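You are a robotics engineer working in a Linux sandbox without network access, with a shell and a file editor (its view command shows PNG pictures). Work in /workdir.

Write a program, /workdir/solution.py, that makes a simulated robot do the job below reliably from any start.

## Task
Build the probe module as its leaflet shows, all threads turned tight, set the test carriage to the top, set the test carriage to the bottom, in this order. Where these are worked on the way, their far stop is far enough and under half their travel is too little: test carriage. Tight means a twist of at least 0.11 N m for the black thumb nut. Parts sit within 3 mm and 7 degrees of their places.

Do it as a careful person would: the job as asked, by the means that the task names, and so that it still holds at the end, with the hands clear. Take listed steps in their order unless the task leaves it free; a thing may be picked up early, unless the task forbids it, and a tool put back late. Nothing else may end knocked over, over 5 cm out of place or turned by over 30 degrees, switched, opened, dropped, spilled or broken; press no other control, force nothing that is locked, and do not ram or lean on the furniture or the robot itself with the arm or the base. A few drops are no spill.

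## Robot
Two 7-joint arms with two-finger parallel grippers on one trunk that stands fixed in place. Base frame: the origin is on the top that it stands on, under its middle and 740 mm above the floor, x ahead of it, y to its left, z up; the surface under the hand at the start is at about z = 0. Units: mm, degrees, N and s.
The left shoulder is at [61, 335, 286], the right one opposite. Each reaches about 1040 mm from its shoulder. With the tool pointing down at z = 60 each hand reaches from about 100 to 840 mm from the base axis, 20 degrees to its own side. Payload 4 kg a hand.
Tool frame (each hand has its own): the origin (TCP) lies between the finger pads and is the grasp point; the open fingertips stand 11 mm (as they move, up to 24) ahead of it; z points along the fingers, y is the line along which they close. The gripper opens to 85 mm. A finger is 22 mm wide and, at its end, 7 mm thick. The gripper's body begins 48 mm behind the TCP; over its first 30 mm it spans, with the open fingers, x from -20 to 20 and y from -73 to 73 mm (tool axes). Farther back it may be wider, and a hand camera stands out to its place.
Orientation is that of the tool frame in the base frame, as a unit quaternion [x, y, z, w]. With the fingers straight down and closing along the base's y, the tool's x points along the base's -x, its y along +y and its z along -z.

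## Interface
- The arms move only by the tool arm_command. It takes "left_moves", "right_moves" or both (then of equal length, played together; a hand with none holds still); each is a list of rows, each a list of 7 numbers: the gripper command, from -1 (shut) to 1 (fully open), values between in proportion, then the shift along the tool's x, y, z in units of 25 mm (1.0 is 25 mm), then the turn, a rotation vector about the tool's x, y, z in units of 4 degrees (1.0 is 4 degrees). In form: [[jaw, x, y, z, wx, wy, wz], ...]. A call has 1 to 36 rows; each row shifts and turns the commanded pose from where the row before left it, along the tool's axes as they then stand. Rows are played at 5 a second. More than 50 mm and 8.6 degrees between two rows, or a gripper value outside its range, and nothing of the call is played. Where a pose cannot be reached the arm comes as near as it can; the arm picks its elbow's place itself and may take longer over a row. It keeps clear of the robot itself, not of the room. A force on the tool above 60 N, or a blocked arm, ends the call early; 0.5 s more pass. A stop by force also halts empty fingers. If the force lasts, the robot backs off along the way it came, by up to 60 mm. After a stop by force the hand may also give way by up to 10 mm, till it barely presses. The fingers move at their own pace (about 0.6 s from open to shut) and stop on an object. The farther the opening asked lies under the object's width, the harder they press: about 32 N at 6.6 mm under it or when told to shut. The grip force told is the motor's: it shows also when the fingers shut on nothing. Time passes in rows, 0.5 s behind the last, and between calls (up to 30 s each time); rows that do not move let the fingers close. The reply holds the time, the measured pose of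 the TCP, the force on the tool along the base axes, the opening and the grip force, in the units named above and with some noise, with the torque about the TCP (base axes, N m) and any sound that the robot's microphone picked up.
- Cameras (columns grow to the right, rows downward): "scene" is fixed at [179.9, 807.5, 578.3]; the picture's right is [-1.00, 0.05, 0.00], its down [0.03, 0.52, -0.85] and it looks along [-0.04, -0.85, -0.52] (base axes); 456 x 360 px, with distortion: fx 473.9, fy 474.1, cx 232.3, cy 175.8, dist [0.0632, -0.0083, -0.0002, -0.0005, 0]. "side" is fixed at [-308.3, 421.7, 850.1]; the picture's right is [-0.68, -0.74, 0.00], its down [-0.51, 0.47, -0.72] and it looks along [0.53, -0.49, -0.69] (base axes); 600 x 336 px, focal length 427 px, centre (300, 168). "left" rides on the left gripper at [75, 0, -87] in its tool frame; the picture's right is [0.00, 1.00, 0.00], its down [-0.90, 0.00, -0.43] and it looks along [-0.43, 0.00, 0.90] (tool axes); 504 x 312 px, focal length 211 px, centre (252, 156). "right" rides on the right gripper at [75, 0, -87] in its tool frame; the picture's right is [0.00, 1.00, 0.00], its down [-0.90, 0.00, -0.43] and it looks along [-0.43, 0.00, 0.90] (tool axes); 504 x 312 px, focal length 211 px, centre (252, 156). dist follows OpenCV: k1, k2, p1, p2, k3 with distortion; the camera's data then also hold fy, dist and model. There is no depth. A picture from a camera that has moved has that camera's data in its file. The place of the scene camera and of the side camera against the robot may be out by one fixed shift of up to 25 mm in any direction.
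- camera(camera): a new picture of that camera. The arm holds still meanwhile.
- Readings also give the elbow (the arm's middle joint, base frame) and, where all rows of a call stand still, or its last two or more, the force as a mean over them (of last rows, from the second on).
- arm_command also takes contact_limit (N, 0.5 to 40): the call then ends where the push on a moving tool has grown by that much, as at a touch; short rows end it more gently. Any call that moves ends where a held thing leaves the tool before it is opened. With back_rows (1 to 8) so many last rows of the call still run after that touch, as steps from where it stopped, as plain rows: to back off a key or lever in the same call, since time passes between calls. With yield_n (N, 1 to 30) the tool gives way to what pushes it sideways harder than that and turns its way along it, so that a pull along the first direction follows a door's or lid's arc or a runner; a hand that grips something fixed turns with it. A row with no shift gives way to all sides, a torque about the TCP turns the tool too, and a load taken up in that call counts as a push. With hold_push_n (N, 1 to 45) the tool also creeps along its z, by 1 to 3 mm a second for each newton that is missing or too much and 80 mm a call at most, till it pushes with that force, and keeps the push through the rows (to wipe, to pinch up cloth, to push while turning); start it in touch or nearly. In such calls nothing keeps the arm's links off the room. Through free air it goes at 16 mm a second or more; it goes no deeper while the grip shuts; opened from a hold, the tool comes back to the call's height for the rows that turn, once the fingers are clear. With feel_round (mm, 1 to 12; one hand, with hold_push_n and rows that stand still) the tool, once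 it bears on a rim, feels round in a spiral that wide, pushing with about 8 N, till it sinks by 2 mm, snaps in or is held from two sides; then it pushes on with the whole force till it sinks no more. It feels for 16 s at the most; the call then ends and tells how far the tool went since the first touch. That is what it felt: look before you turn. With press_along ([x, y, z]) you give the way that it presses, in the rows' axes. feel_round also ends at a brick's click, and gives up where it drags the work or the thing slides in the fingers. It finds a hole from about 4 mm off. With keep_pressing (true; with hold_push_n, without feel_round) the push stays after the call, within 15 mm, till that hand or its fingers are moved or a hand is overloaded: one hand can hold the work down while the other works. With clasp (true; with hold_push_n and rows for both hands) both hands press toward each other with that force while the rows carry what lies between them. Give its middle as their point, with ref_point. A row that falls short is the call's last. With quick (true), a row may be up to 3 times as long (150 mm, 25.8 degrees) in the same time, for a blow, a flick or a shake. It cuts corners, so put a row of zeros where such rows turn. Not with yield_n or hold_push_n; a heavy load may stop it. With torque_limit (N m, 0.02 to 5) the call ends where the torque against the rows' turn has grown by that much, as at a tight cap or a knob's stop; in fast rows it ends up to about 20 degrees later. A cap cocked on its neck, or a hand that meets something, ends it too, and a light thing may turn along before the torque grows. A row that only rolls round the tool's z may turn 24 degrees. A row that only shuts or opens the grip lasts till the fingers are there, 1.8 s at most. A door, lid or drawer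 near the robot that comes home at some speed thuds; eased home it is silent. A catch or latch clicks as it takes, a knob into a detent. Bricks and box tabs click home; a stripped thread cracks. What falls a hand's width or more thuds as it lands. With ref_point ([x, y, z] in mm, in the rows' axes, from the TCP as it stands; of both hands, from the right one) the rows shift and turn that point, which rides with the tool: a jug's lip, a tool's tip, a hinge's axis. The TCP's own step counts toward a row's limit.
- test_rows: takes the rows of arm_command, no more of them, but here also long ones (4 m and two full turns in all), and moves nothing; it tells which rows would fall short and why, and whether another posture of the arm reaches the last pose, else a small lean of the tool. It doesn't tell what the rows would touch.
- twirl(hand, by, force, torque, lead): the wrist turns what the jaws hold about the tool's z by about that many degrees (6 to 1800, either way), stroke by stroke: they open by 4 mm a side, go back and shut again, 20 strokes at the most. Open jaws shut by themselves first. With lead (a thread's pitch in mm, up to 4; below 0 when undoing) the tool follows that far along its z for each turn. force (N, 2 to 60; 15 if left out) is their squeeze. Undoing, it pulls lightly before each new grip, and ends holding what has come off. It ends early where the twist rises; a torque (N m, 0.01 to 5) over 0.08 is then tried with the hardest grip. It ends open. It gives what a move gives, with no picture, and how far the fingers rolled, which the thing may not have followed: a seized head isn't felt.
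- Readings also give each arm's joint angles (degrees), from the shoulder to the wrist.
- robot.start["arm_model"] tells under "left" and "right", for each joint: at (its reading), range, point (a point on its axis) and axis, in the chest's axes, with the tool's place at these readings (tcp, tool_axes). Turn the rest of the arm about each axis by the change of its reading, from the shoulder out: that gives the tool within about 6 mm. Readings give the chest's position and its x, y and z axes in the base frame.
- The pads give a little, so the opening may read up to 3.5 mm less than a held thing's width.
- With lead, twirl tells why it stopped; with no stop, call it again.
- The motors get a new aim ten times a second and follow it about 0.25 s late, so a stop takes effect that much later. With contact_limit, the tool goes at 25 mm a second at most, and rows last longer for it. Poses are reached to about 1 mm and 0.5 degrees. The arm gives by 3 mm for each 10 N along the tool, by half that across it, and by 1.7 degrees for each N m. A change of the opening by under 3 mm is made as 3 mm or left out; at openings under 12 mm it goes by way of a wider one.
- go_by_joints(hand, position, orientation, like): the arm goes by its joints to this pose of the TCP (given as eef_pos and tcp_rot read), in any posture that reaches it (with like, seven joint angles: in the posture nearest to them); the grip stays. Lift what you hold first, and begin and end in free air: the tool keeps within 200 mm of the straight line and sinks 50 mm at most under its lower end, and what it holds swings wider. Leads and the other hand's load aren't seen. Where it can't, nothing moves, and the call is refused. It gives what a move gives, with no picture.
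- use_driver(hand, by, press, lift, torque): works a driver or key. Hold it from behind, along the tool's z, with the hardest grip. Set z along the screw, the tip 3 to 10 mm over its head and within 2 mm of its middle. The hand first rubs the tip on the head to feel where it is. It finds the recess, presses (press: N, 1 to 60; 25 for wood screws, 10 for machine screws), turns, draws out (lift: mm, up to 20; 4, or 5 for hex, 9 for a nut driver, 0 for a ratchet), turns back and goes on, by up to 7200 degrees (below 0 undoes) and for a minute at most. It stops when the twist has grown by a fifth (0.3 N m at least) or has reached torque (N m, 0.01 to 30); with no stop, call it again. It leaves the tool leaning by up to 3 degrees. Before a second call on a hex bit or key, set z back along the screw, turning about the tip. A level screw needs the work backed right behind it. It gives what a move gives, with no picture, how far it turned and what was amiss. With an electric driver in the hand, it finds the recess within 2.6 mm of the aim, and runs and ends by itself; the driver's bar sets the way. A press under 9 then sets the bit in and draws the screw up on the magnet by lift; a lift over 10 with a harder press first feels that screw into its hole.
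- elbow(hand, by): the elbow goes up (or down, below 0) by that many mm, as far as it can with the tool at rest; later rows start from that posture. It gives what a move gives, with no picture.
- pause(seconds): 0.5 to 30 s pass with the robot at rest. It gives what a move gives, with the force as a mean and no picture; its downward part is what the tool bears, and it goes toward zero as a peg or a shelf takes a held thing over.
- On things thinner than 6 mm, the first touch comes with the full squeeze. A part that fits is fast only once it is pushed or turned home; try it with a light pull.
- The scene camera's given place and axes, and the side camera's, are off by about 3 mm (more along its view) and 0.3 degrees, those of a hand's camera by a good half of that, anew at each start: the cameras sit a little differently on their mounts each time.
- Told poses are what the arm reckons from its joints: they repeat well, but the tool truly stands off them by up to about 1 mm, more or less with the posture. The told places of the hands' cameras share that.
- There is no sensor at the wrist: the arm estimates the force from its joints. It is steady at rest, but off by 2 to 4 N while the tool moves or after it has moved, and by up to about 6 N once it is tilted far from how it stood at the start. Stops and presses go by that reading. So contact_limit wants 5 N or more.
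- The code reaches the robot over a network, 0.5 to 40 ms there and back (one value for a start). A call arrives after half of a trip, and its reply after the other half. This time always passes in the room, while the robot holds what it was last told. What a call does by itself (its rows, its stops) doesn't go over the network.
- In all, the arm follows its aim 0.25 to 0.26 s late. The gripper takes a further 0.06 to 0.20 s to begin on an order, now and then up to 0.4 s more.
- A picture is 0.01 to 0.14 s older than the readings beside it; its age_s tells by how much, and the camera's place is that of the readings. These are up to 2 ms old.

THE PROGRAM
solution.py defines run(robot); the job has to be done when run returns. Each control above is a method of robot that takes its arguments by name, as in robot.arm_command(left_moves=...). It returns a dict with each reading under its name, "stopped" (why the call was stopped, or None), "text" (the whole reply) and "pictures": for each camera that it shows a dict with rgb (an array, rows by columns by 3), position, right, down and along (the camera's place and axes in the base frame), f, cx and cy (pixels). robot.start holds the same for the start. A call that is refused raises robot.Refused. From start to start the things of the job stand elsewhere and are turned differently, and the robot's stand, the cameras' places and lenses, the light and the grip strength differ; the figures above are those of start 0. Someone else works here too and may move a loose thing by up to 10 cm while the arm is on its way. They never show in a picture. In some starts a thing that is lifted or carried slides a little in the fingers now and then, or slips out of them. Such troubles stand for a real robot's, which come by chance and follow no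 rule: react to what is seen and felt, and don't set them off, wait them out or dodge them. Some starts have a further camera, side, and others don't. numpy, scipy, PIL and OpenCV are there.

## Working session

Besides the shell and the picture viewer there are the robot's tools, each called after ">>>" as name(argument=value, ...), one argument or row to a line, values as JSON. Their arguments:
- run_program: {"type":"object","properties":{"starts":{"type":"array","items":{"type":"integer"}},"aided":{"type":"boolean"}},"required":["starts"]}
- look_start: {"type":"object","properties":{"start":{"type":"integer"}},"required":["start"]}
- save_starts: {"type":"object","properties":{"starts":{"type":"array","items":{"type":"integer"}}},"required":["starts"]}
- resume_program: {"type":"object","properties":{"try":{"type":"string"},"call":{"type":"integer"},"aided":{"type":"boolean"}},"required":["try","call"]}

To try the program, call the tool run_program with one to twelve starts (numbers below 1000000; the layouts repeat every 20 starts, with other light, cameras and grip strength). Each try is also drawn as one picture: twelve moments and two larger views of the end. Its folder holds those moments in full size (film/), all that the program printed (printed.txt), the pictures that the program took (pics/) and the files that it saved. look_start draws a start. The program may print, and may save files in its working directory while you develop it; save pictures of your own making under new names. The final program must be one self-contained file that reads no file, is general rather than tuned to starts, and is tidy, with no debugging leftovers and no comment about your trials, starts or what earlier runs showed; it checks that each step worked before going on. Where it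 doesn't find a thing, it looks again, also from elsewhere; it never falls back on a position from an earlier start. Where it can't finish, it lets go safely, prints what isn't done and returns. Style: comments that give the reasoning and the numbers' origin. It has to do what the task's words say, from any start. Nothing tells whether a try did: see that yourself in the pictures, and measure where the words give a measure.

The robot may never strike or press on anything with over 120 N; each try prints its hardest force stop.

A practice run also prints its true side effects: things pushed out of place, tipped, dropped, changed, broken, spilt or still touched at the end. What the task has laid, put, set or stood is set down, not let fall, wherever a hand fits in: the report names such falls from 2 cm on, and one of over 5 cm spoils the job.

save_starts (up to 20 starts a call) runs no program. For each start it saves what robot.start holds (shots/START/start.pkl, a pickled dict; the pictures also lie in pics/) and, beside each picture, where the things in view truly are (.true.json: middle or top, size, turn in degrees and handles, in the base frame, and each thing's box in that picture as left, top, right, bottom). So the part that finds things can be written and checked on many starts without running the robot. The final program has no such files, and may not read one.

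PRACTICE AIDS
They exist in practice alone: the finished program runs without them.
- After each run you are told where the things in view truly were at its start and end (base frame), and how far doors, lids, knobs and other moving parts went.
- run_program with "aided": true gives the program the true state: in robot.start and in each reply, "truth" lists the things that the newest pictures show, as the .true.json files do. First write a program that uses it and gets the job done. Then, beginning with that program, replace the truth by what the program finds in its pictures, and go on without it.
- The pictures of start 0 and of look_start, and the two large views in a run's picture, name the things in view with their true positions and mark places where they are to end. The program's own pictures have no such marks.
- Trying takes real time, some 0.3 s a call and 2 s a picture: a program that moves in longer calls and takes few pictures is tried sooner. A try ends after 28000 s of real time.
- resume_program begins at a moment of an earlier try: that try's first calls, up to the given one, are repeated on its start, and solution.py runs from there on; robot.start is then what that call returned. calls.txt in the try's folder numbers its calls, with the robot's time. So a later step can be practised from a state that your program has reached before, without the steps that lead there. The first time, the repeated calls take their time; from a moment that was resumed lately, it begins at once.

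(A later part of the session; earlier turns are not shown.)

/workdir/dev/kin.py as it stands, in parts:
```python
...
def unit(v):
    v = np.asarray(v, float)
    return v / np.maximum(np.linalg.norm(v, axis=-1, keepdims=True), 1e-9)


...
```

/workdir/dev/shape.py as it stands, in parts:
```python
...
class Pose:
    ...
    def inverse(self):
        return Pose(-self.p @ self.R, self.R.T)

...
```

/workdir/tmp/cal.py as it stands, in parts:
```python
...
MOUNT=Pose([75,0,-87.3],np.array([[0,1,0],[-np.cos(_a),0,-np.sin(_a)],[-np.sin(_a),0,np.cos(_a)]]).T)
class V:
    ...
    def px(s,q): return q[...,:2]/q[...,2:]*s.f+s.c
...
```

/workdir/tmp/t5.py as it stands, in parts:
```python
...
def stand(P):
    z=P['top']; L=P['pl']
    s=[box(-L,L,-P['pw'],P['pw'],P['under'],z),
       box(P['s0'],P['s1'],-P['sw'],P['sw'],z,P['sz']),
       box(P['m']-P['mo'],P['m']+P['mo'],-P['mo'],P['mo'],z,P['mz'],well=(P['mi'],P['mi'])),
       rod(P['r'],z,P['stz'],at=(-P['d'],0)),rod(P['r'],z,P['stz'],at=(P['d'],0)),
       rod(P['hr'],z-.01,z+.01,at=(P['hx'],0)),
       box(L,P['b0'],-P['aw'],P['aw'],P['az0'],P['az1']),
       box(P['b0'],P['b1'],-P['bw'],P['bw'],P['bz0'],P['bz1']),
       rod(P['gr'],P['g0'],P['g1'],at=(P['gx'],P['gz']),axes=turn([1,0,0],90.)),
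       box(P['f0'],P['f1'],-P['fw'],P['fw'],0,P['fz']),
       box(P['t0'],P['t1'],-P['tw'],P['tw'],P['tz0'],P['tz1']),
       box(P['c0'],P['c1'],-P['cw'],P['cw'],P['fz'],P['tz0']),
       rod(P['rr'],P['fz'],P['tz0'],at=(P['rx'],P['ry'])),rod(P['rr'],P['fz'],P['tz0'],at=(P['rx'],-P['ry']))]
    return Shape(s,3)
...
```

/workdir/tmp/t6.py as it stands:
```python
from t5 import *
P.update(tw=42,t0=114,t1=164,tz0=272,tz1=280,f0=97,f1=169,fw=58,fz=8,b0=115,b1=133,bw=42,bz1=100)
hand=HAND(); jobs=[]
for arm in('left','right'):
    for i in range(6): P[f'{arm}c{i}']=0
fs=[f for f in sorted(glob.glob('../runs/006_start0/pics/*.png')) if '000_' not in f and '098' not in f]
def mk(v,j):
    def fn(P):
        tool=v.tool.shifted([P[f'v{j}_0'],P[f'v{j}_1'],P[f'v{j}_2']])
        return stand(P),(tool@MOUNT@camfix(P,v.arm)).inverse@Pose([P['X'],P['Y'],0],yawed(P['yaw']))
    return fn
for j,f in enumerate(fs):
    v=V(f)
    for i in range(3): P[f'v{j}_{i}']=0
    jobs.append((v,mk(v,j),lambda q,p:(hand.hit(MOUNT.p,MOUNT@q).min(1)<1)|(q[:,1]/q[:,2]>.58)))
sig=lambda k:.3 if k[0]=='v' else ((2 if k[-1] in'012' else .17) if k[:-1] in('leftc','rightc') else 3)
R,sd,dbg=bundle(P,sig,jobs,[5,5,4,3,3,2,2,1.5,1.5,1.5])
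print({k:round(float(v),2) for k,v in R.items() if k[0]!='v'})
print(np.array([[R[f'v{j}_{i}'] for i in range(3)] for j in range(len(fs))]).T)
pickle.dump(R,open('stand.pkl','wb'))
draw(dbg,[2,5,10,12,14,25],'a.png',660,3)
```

View /workdir/tmp/a.png

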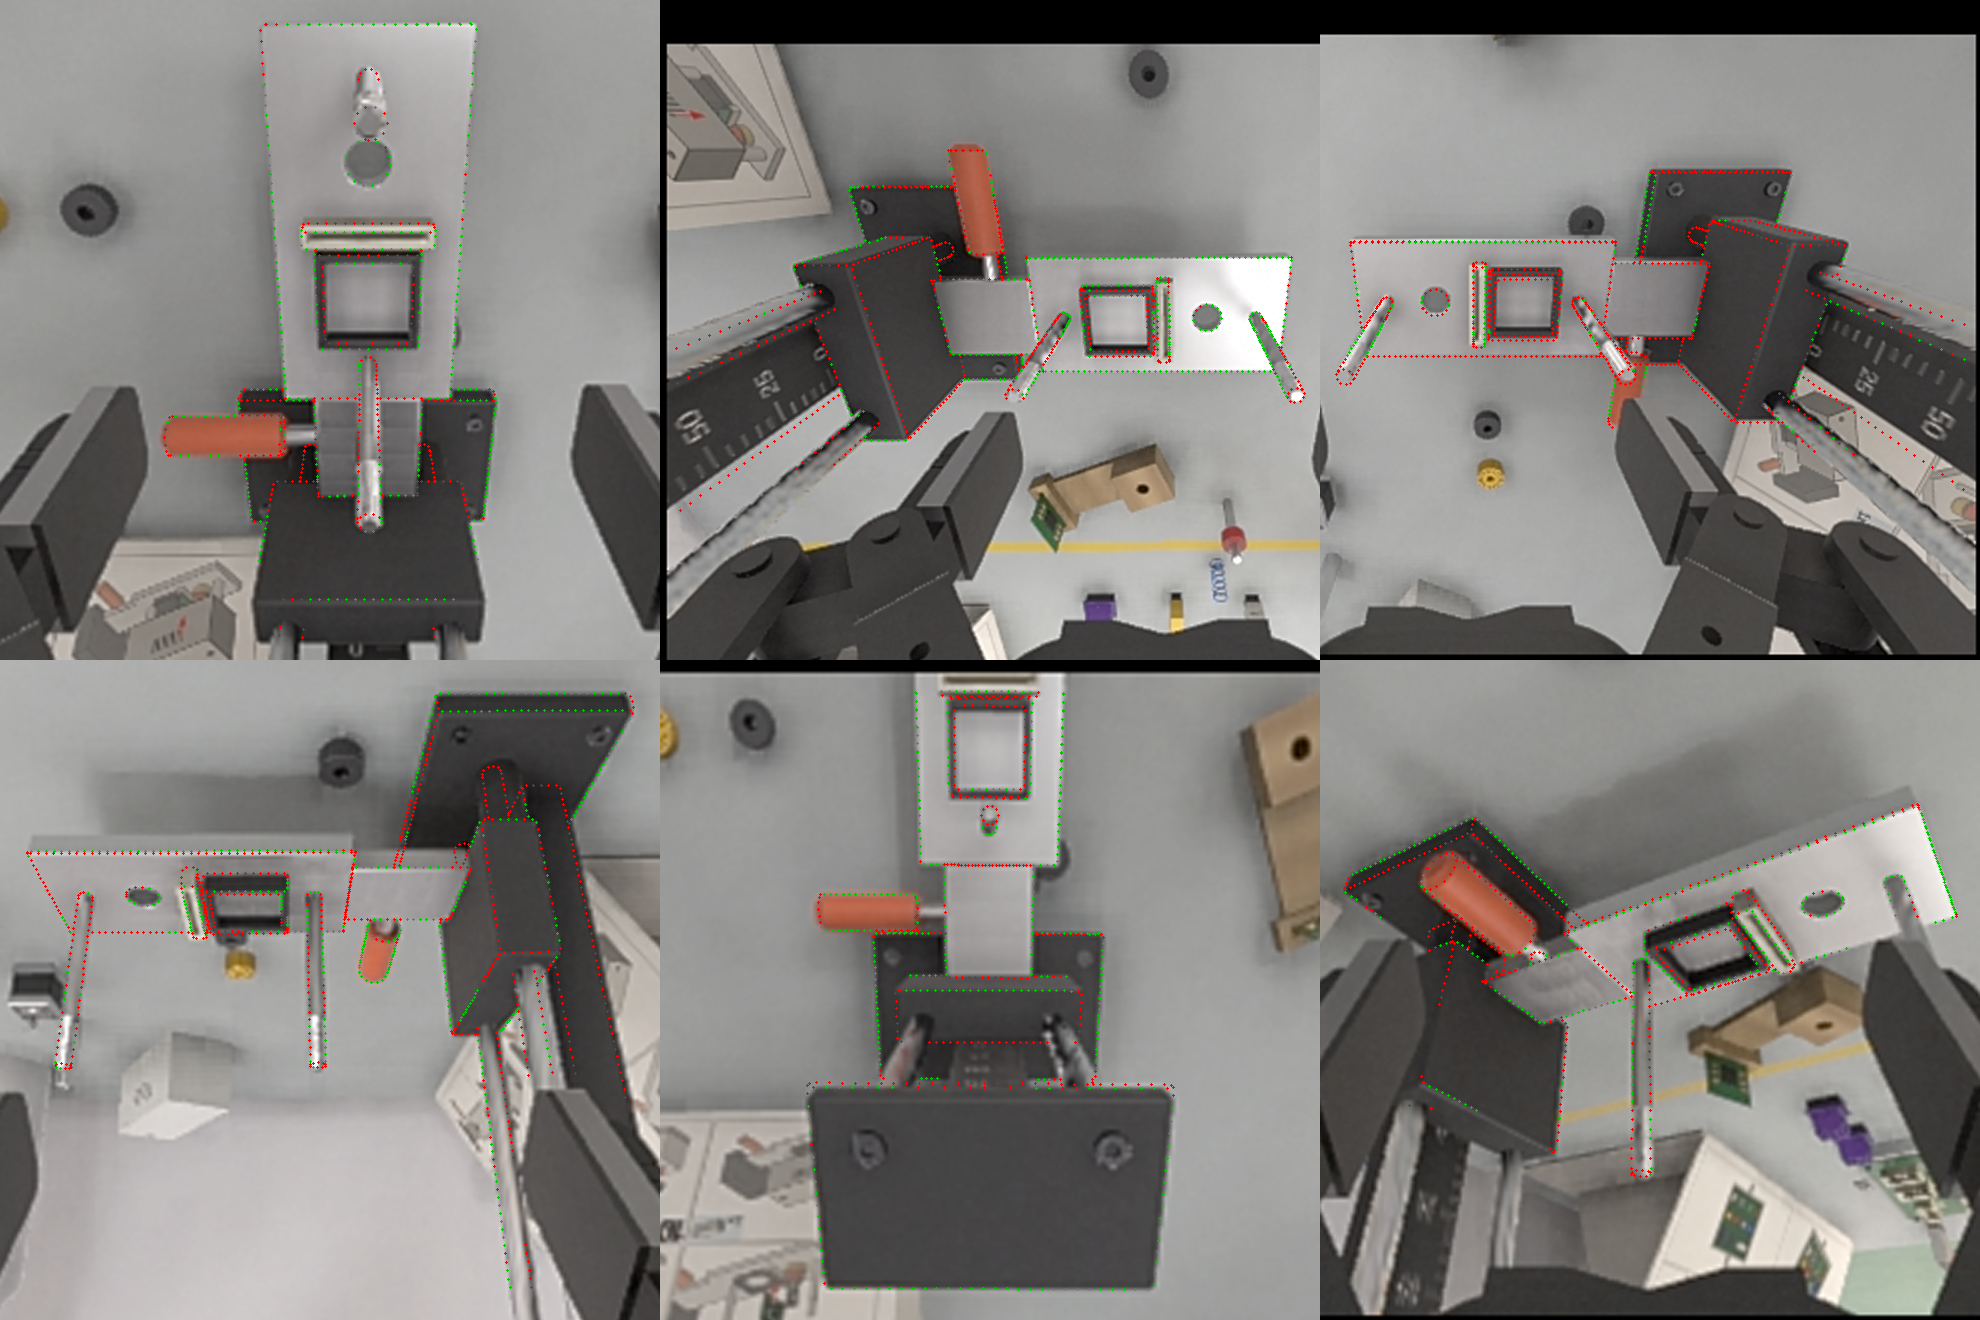

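```bash
cd /workdir/tmp; export OMP_NUM_THREADS=1 OPENBLAS_NUM_THREADS=1; cat > t7.py <<'E'
from cal import *
class Seg:
    def __init__(s,segs): s.segs=segs
    def outline(s,eye):
        P=[];W=[]
        for a,b,n in s.segs:
            a=np.array(a,float);b=np.array(b,float);t=(np.arange(n)+1)/(n+1); P.append(a+t[:,None]*(b-a));W.append(np.tile(unit(b-a),(n,1)))
        return np.vstack(P),np.vstack(W),None
    def hit(s,e,p): return np.full((len(p),1),np.inf)
def fingers(P):
    s=[]
    for k in (1,-1):
        s+=[((11,k*P['yi'],P['zt']),(11,k*P['yo'],P['zt']),6),
            ((-9,k*P['yi'],P['zt2']),(9,k*P['yi'],P['zt2']),12),
            ((-11,k*P['yi'],-24),(-11,k*P['yi'],8),18),
            ((11,k*P['yl'],-24),(11,k*P['yl'],9),18),
            ((11,k*P['yo'],-24),(11,k*P['yo2'],9),18),
            ((11,k*P['yl'],P['zb']),(11,k*P['yo'],P['zb']),6),
            ((P['px'],k*9,P['pz']),(P['px'],k*17,P['pz']),10),
            ((P['px'],k*1,P['v0']),(P['px'],k*7,P['v1']),8)]
    return Seg(s)
if __name__=='__main__':
  P=dict(yi=42.6,yo=49.5,yo2=49.5,yl=43,zb=-26.5,zt=11,zt2=11,px=-10,pz=-48.5,v0=-50,v1=-48.5)
  # start the palm on the mean picture's edge
  v=V('../shots/0/pics/000_left.png')
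  for px in(-19.5,-12,0,12,19.5):
    print(px,[ (z,v.px(MOUNT.inverse@np.array([px,18.5,z])).round(1).tolist()) for z in(-40,-48.5,-55)])
  m=np.mean([cv2.imread(f) for f in glob.glob('../shots/*/pics/000_left.png')+glob.glob('../shots/*/pics/000_right.png')],0)
  g=m.mean(2); print([ (u,int(np.argmin(np.diff(g[270:,u]))+270)) for u in(205,215,225,240,251,265,280,290,298)])
E
python3 t7.py
sed -i "s/^P.update(.*/P.update(pickle.load(open('stand.pkl','rb'))); P={k:v for k,v in P.items() if k[0]!='v'}; P.update(under=45,az0=45,top=54,az1=54,s0=-5.5,s1=2.5,sz=63,mz=62,tz0=272,tz1=281,gz=51,gr=8,stz=132,d=49,d2=49,c0=146,c1=160,cw=24,rr=5,ry=28,bz0=40)/; s/^    for i in range(6): P\[f'{arm}c{i}'\]=0/    pass/; s/range(3): P\[f'v/range(6): P[f'v/; s/tool=v.tool.shifted(.*/tool=v.tool.nudged(np.array([P[f'v{j}_{i}'] for i in range(6)]))/; s/^sig=lambda k:.3 if/sig=lambda k:(.4 if k[-1] in '012' else .07) if/; s/\[5,5,4,3,3,2,2,1.5,1.5,1.5\]/[3,3,2.5,2,2,2,1.5,1.5,1.5]/; s/open('stand.pkl','wb')/open('stand2.pkl','wb')/" t6.py
sed -i "s/at=(P\['d'\],0))/at=(P['d2'],0))/" t5.py; python3 t6.py | tail -5
```

```text
-19.5 [(-40, [298.3, 319.6]), (-48.5, [303.0, 346.4]), (-55, [307.3, 370.9])]
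-12 [(-40, [300.1, 308.4]), (-48.5, [305.3, 335.2]), (-55, [310.0, 359.9])]
0 [(-40, [303.5, 288.5]), (-48.5, [309.4, 315.1]), (-55, [314.9, 340.0])]
12 [(-40, [307.3, 265.7]), (-48.5, [314.2, 291.7]), (-55, [320.8, 316.3])]
19.5 [(-40, [310.0, 249.6]), (-48.5, [317.7, 274.9]), (-55, [325.0, 299.2])]
[(205, 295), (215, 289), (225, 290), (240, 294), (251, 302), (265, 294), (280, 289), (290, 289), (298, 300)]
reach 1.5 rms 0.205 w 26095
{'X': 295.55, 'Y': 54.94, 'yaw': -0.06, 'top': 53.05, 'pl': 64.11, 'pw': 30.9, 'under': 43.95, 's0': -4.83, 's1': 0.79, 'sw': 21.08, 'sz': 62.47, 'm': 20.64, 'mo': 17.42, 'mi': 14.29, 'mz': 60.5, 'r': 3.17, 'stz': 130.23, 'd': 49.11, 'hr': 7.15, 'hx': -24.47, 'b0': 111.82, 'b1': 132.98, 'aw': 20.2, 'az0': 44.19, 'az1': 52.75, 'bw': 39.29, 'bz0': 44.21, 'bz1': 102.19, 'gr': 7.68, 'g0': 33.67, 'g1': 77.01, 'gx': 83.58, 'gz': 49.66, 'f0': 94.88, 'f1': 169.23, 'fw': 59.57, 'fz': 9.2, 't0': 112.28, 't1': 163.07, 'tw': 41.66, 'tz0': 276.2, 'tz1': 282.38, 'c0': 146.42, 'c1': 157.43, 'cw': 26.06, 'rr': 4.88, 'rx': 124.73, 'ry': 27.88, 'leftc0': 0.69, 'leftc1': 1.82, 'leftc2': 1.23, 'leftc3': -0.06, 'leftc4': 0.1, 'leftc5': 0.18, 'rightc0': -0.93, 'rightc1': -0.6, 'rightc2': 2.41, 'rightc3': -0.17, 'rightc4': 0.08, 'rightc5': -0.17, 'd2': 48.67}
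[[-0.1   0.08  0.22  0.25  0.17  0.2   0.1   0.2   0.22  0.35 -0.03  0.19  0.15  0.05  0.05  0.05 -0.2   0.12 -0.16 -0.14 -0.07 -0.05 -0.49 -0.23 -0.4  -0.57]
 [-0.26  0.02  0.04 -0.05 -0.06 -0.09 -0.01  0.22  0.14 -0.07 -0.07  0.37  0.8  -0.05  0.08 -0.17 -0.18 -0.02 -0.15 -0.03 -0.32  0.32 -0.87 -0.04  0.12  0.33]
 [ 0.    0.14 -0.    0.11 -0.16 -0.43 -0.27  0.4   0.01 -0.38 -0.3  -0.02 -0.01 -0.09  0.1   0.02  0.18 -0.2   0.35  0.21  0.1  -0.15 -0.01  0.16 -0.18 -0.29]]
```

View /workdir/tmp/a.png

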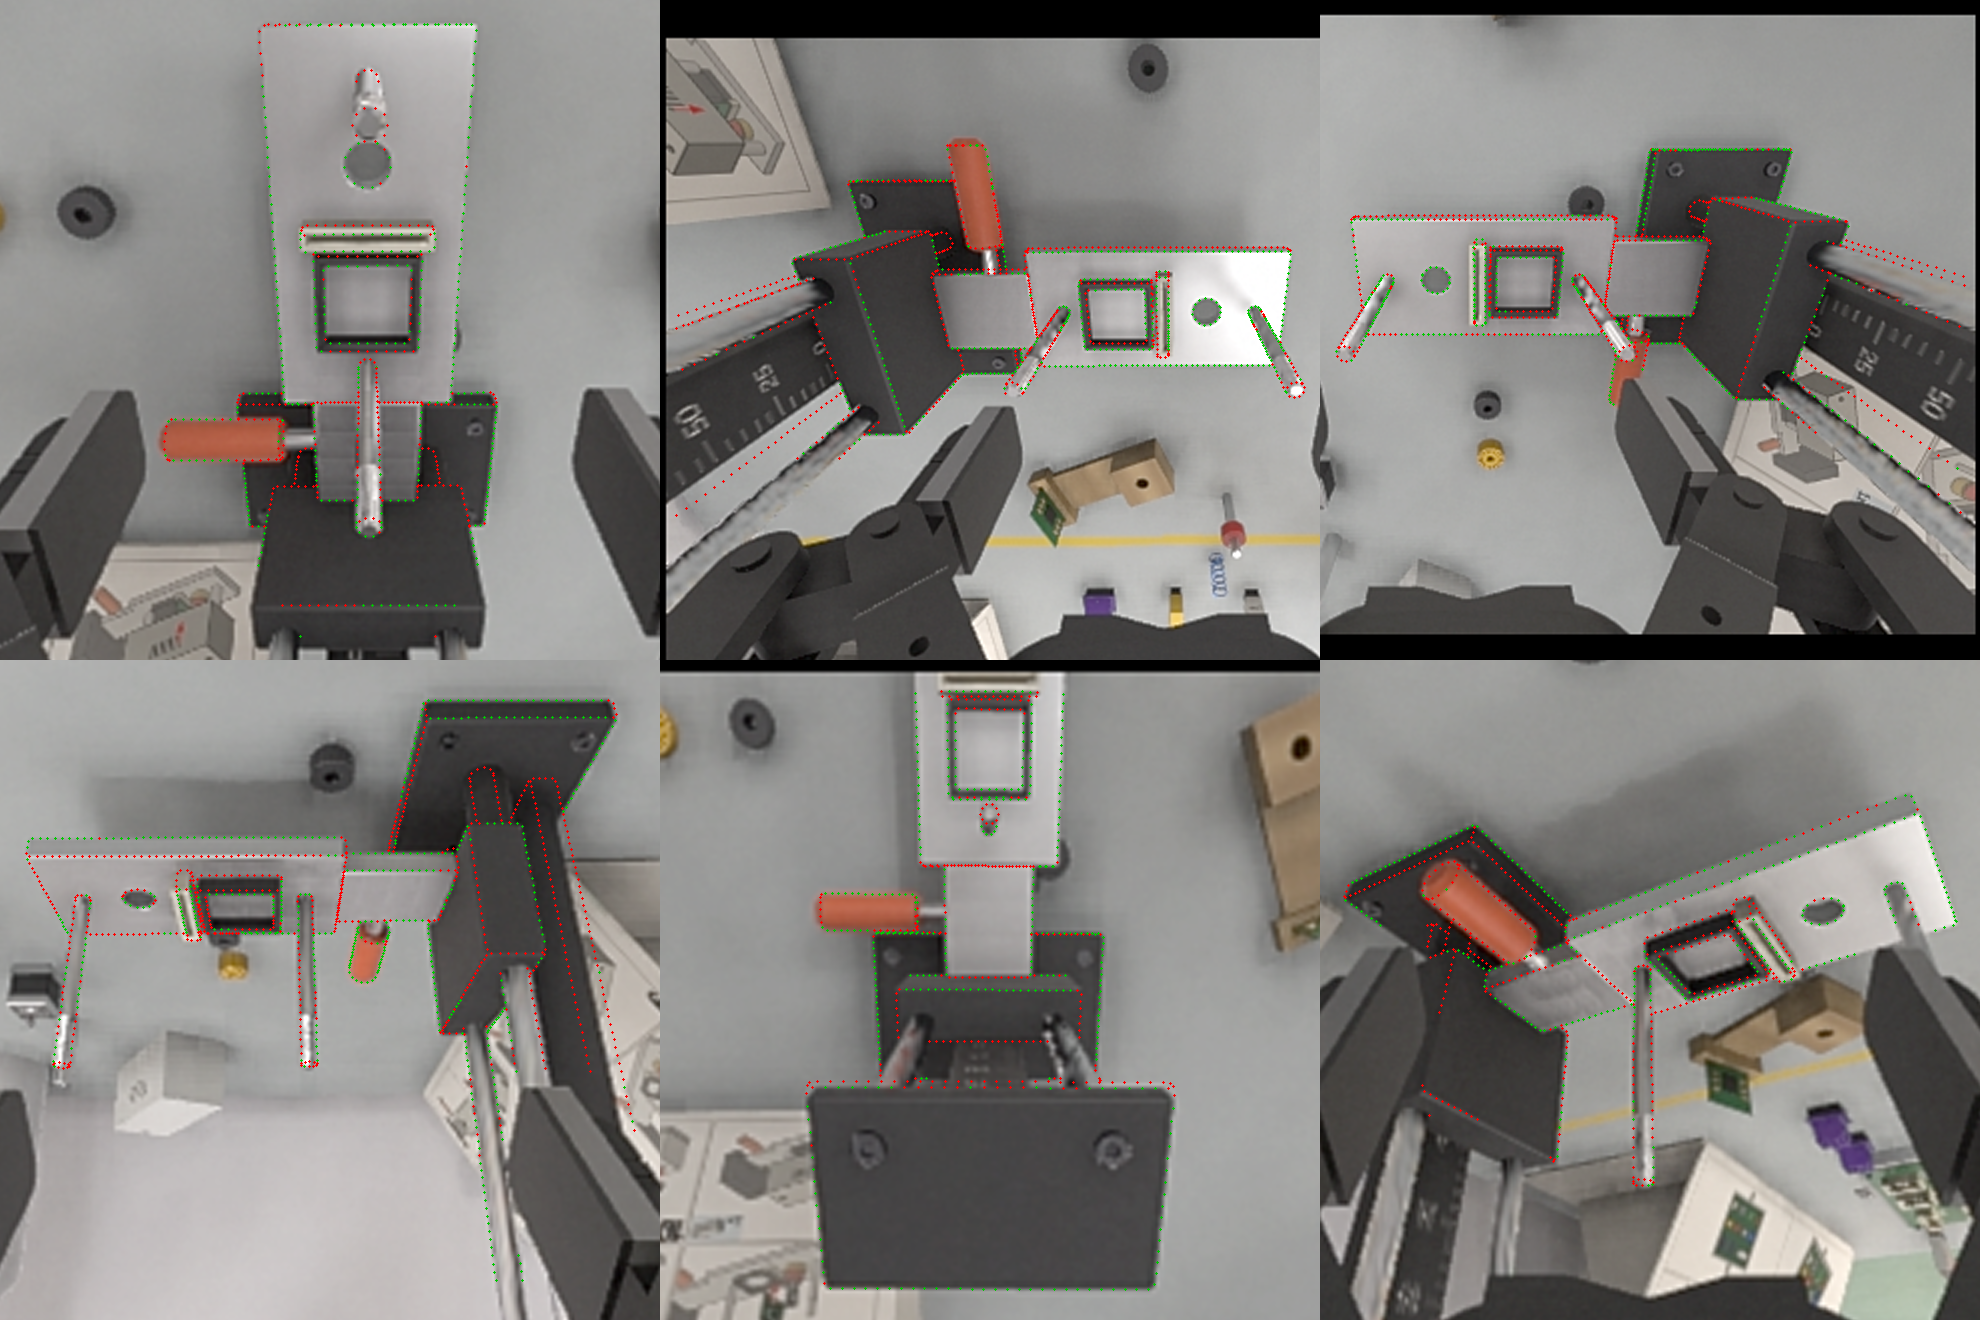

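```bash
cd /workdir; ls; ls dev tmp runs; cat dev/kin.py; cat dev/shape.py
```

```text
dev
pics
runs
shots
solution.py
start0
tmp
dev:
base0.py
e1.py
e2.py
e3.py
e4.py
e5.py
kin.py
shape.py

runs:
002_start0
003_start0
004_start0
005_start0
006_start0

tmp:
a.png
b.png
c.png
cal.py
crop.py
geo.py
rect.py
stand.pkl
stand2.pkl
t1.py
t2.py
t3.py
t4.py
t5.py
t6.py
t7.py
up.py
import numpy as np
import cv2
from scipy.spatial.transform import Rotation

UP = np.array([0.0, 0.0, 1.0])
FINGERS_DOWN = np.diag([-1.0, 1.0, -1.0])


def unit(v):
    v = np.asarray(v, float)
    return v / np.maximum(np.linalg.norm(v, axis=-1, keepdims=True), 1e-9)


def turn(axis, degrees):
    """Rotation matrices about unit axes; both may be arrays."""
    return Rotation.from_rotvec(np.asarray(axis, float) * np.radians(degrees)[..., None]).as_matrix()


def yawed(degrees):
    return turn(UP, np.asarray(degrees, float))


def hand_pose(yaw, pitch=0.0, roll=0.0):
    return yawed(yaw) @ turn([0, 1, 0], np.asarray(-pitch, float)) @ turn([1, 0, 0], np.asarray(roll, float)) @ FINGERS_DOWN


def wrap(degrees, period=360.0):
    return (degrees + period / 2) % period - period / 2


class Chain:
    """Kinematics of one arm, from the model that the robot tells at the start."""

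    def __init__(self, model, chest):
        self.at = np.array(model["at"], float)
        self.range = np.array(model["range"], float)
        self.points = np.array(model["point"], float) + chest
        self.axes = unit(model["axis"])
        self.tcp = np.array(model["tcp"], float) + chest
        self.tool = Rotation.from_matrix(np.array(model["tool_axes"], float).T).as_matrix()
        self.shoulder = self.points[1]
        self.upper = np.linalg.norm(self.points[3] - self.points[1])
        self.fore = np.linalg.norm(self.points[5] - self.points[3])
        self.hand = np.linalg.norm(self.tcp - self.points[5])
        self.sense = -np.sign(self.axes[0, 2])

    def forward(self, q):
        q = np.atleast_2d(q)
        R = np.broadcast_to(np.eye(3), (len(q), 3, 3))
        t = np.zeros((len(q), 3))
        points, axes = [], []
        for j in range(7):
            points.append(R @ self.points[j] + t)
            axes.append(R @ self.axes[j])
            R = R @ turn(self.axes[j], q[:, j] - self.at[j])
            t = points[-1] - R @ self.points[j]
        return R @ self.tcp + t, R @ self.tool, np.stack(points, 1), np.stack(axes, 1)

    def settle(self, q, p, R, rounds=4):
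        q = np.array(np.atleast_2d(q), float)
        for i in range(rounds + 1):
            tcp, tool, points, axes = self.forward(q)
            error = np.hstack([p - tcp, 300 * Rotation.from_matrix(R @ tool.transpose(0, 2, 1)).as_rotvec()])
            if i < rounds:
                J = np.concatenate([np.cross(axes, tcp[:, None] - points), 300 * axes], 2)
                step = J @ np.linalg.solve(J.transpose(0, 2, 1) @ J + 25 * np.eye(6), error[..., None])
                q += np.clip(np.degrees(step[..., 0]), -15, 15)
        return q, np.linalg.norm(error, axis=1)

    def postures(self, p, R, swivel):
        z = R[:, :, 2]
        reach = p - self.hand * z - self.shoulder
        d = np.linalg.norm(reach, axis=1, keepdims=True)
        n = reach / d
        along = np.clip((d ** 2 + self.upper ** 2 - self.fore ** 2) / (2 * d), -self.upper, self.upper - 1)
        up = unit(UP - n * n[:, 2:])
        s = np.radians(swivel)[:, None]
        elbow = n * along + np.sqrt(self.upper ** 2 - along ** 2) * (np.cos(s) * up + np.sin(s) * np.cross(n, up))
        u, f = unit(elbow), unit(reach - elbow)
        a2, a4, a6 = unit(np.cross(UP, u)), unit(np.cross(u, f)), unit(np.cross(f, z))

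        def between(a, b, about):
            return np.degrees(np.arctan2((np.cross(a, b) * about).sum(-1), (a * b).sum(-1)))

        k = self.sense
        q = np.stack([between(np.array([0.0, 1, 0]), a2, -k * UP), between(UP, u, a2), between(a2, a4, k * u),
                      between(u, f, a4), between(a4, a6, k * f), between(f, z, a6),
                      wrap(between(a6, R[:, :, 1], k * z) + 180)], 1)
        back = np.abs(q[:, 2]) > 100
        q[back, :3] = wrap(q[back, :3] * [1, -1, 1] + [180, 0, 180])
        return self.settle(q, p, R)


# ----------------------------------------------------------------------------- shapes

Solid = namedtuple("Solid", "centre half round bore paint axes")


def box(x0, x1, y0, y1, z0, z1, paint=None, well=None):
    """A block; `well` is half the size (x, y) of an opening in its top."""
    low, high = np.array([x0, y0, z0], float), np.array([x1, y1, z1], float)
    return Solid((low + high) / 2, np.abs(high - low) / 2, False, well, paint, np.eye(3))


def rod(radius, z0, z1, paint=None, at=(0.0, 0.0), bore=None, axes=np.eye(3)):
    """A cylinder along the z of `axes`; `bore` is the radius of a hole through it."""
    centre = axes @ np.array([at[0], at[1], (z0 + z1) / 2])
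    return Solid(centre, np.array([radius, radius, abs(z1 - z0) / 2]), True, bore, paint, axes)


class Shape:
    """A rigid thing made of blocks and cylinders, in a frame of its own."""

    def __init__(self, solids, spacing=2.0):
        self.solids, self.spacing = solids, spacing
        self.centre = np.array([s.centre for s in solids])
        self.half = np.array([s.half for s in solids])
        self.axes = np.array([s.axes for s in solids])
        self.round = np.array([s.round for s in solids])
        self.radius = np.max(np.linalg.norm(self.centre, axis=1) + np.linalg.norm(self.half, axis=1))

    def _steps(self, length):
        count = max(2, int(length / self.spacing + 0.37))
        return (np.arange(count) + 0.5) / count

    def _ring(self, radius, z):
        a = 2 * np.pi * self._steps(max(2 * np.pi * radius, 10 * self.spacing))
        c, s = np.cos(a), np.sin(a)
        return np.stack([radius * c, radius * s, z + 0 * a], 1), np.stack([-s, c, 0 * a], 1)

    def _line(self, a, b):
        a, b = np.array(a, float), np.array(b, float)
        points = a + self._steps(np.linalg.norm(b - a))[:, None] * (b - a)
        return points, np.tile(unit(b - a), (len(points), 1))

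    @cached_property
    def creases(self):
        """Points along every sharp edge, the edge's direction there and the solid it is on."""
        points, ways, owners = [], [], []
        for index, s in enumerate(self.solids):
            x, y, z = s.half
            if s.round:
                pieces = [self._ring(r, h) for r in (x, s.bore) if r for h in (-z, z)]
            else:
                loops = [(x, y, -z), (x, y, z)] + ([(*s.bore, z)] if s.bore else [])
                around = [(1, 1), (-1, 1), (-1, -1), (1, -1)]
                pieces = [self._line((i * x, j * y, -z), (i * x, j * y, z)) for i, j in around]
                pieces += [self._line((i * a, j * b, h), (k * a, m * b, h))
                           for a, b, h in loops for (i, j), (k, m) in zip(around, around[1:] + around[:1])]
            for p, w in pieces:
                points.append(p @ s.axes.T + s.centre)
                ways.append(w @ s.axes.T)
                owners.append(np.full(len(p), index))
        return np.vstack(points), np.vstack(ways), np.concatenate(owners)

    def outline(self, eye):
        """The creases, and the lines along which the cylinders turn away from an eye."""
        points, ways, owners = ([a] for a in self.creases)
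        for index in np.flatnonzero(self.round):
            s = self.solids[index]
            e = (eye - s.centre) @ s.axes
            grazing = np.arccos(min(1.0, s.half[0] / max(np.hypot(e[0], e[1]), 1e-6)))
            for a in np.arctan2(e[1], e[0]) + np.array([grazing, -grazing]):
                x, y = s.half[0] * np.cos(a), s.half[0] * np.sin(a)
                p, w = self._line((x, y, -s.half[2]), (x, y, s.half[2]))
                points.append(p @ s.axes.T + s.centre)
                ways.append(w @ s.axes.T)
                owners.append(np.full(len(p), index))
        return np.vstack(points), np.vstack(ways), np.concatenate(owners)

    def hit(self, eye, points, grow=-0.1):
        """How far (0 at the eye, 1 at the point) each sight line runs till it meets each solid; inf for a miss."""
        o = np.einsum("mi,mij->mj", eye - self.centre, self.axes)
        d = np.einsum("ni,mij->nmj", points - eye, self.axes) + 1e-9
        half = np.maximum(self.half + grow, 1e-3)
        a, b = (-half - o) / d, (half - o) / d
        enter, leave = np.minimum(a, b), np.maximum(a, b)
        if self.round.any():
            r = self.round
            dd = (d[:, r, :2] ** 2).sum(-1)
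            od = (d[:, r, :2] * o[r, :2]).sum(-1)
            square = od ** 2 - dd * ((o[r, :2] ** 2).sum(-1) - half[r, 0] ** 2)
            root = np.sqrt(np.maximum(square, 0))
            enter[:, r, :2] = np.where(square > 0, (-od - root) / dd, np.inf)[..., None]
            leave[:, r, :2] = ((-od + root) / dd)[..., None]
        enter, leave = enter.max(-1), leave.min(-1)
        return np.where((enter < leave) & (leave > 0), enter, np.inf)

    def distance(self, points):
        """From each point to the nearest solid; below zero inside one."""
        nearest = np.full(points.shape[:-1], np.inf)
        for s in self.solids:
            local = np.abs((points - s.centre) @ s.axes)
            if s.round:
                over = np.stack([np.hypot(local[..., 0], local[..., 1]) - s.half[0], local[..., 2] - s.half[2]], -1)
            else:
                over = local - s.half
            outside = np.sqrt((np.maximum(over, 0) ** 2).sum(-1))
            nearest = np.minimum(nearest, outside + np.minimum(over.max(-1), 0))
        return nearest


class Pose:
    """A frame within another: its axes as the columns of R, and its origin p."""

    def __init__(self, p=(0.0, 0.0, 0.0), R=np.eye(3)):
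        self.p, self.R = np.array(p, float), np.array(R, float)

    def __matmul__(self, other):
        if isinstance(other, Pose):
            return Pose(self.R @ other.p + self.p, self.R @ other.R)
        return np.asarray(other, float) @ self.R.T + self.p

    @property
    def inverse(self):
        return Pose(-self.p @ self.R, self.R.T)

    @property
    def yaw(self):
        return float(np.degrees(np.arctan2(self.R[1, 0], self.R[0, 0])))

    def shifted(self, by):
        return Pose(self.p + by, self.R)

    def nudged(self, step):
        """Shifted by step[:3] mm and turned about its origin by step[3:] degrees, both in the outer axes."""
        return Pose(self.p + step[:3], Rotation.from_rotvec(step[3:], degrees=True).as_matrix() @ self.R)
```

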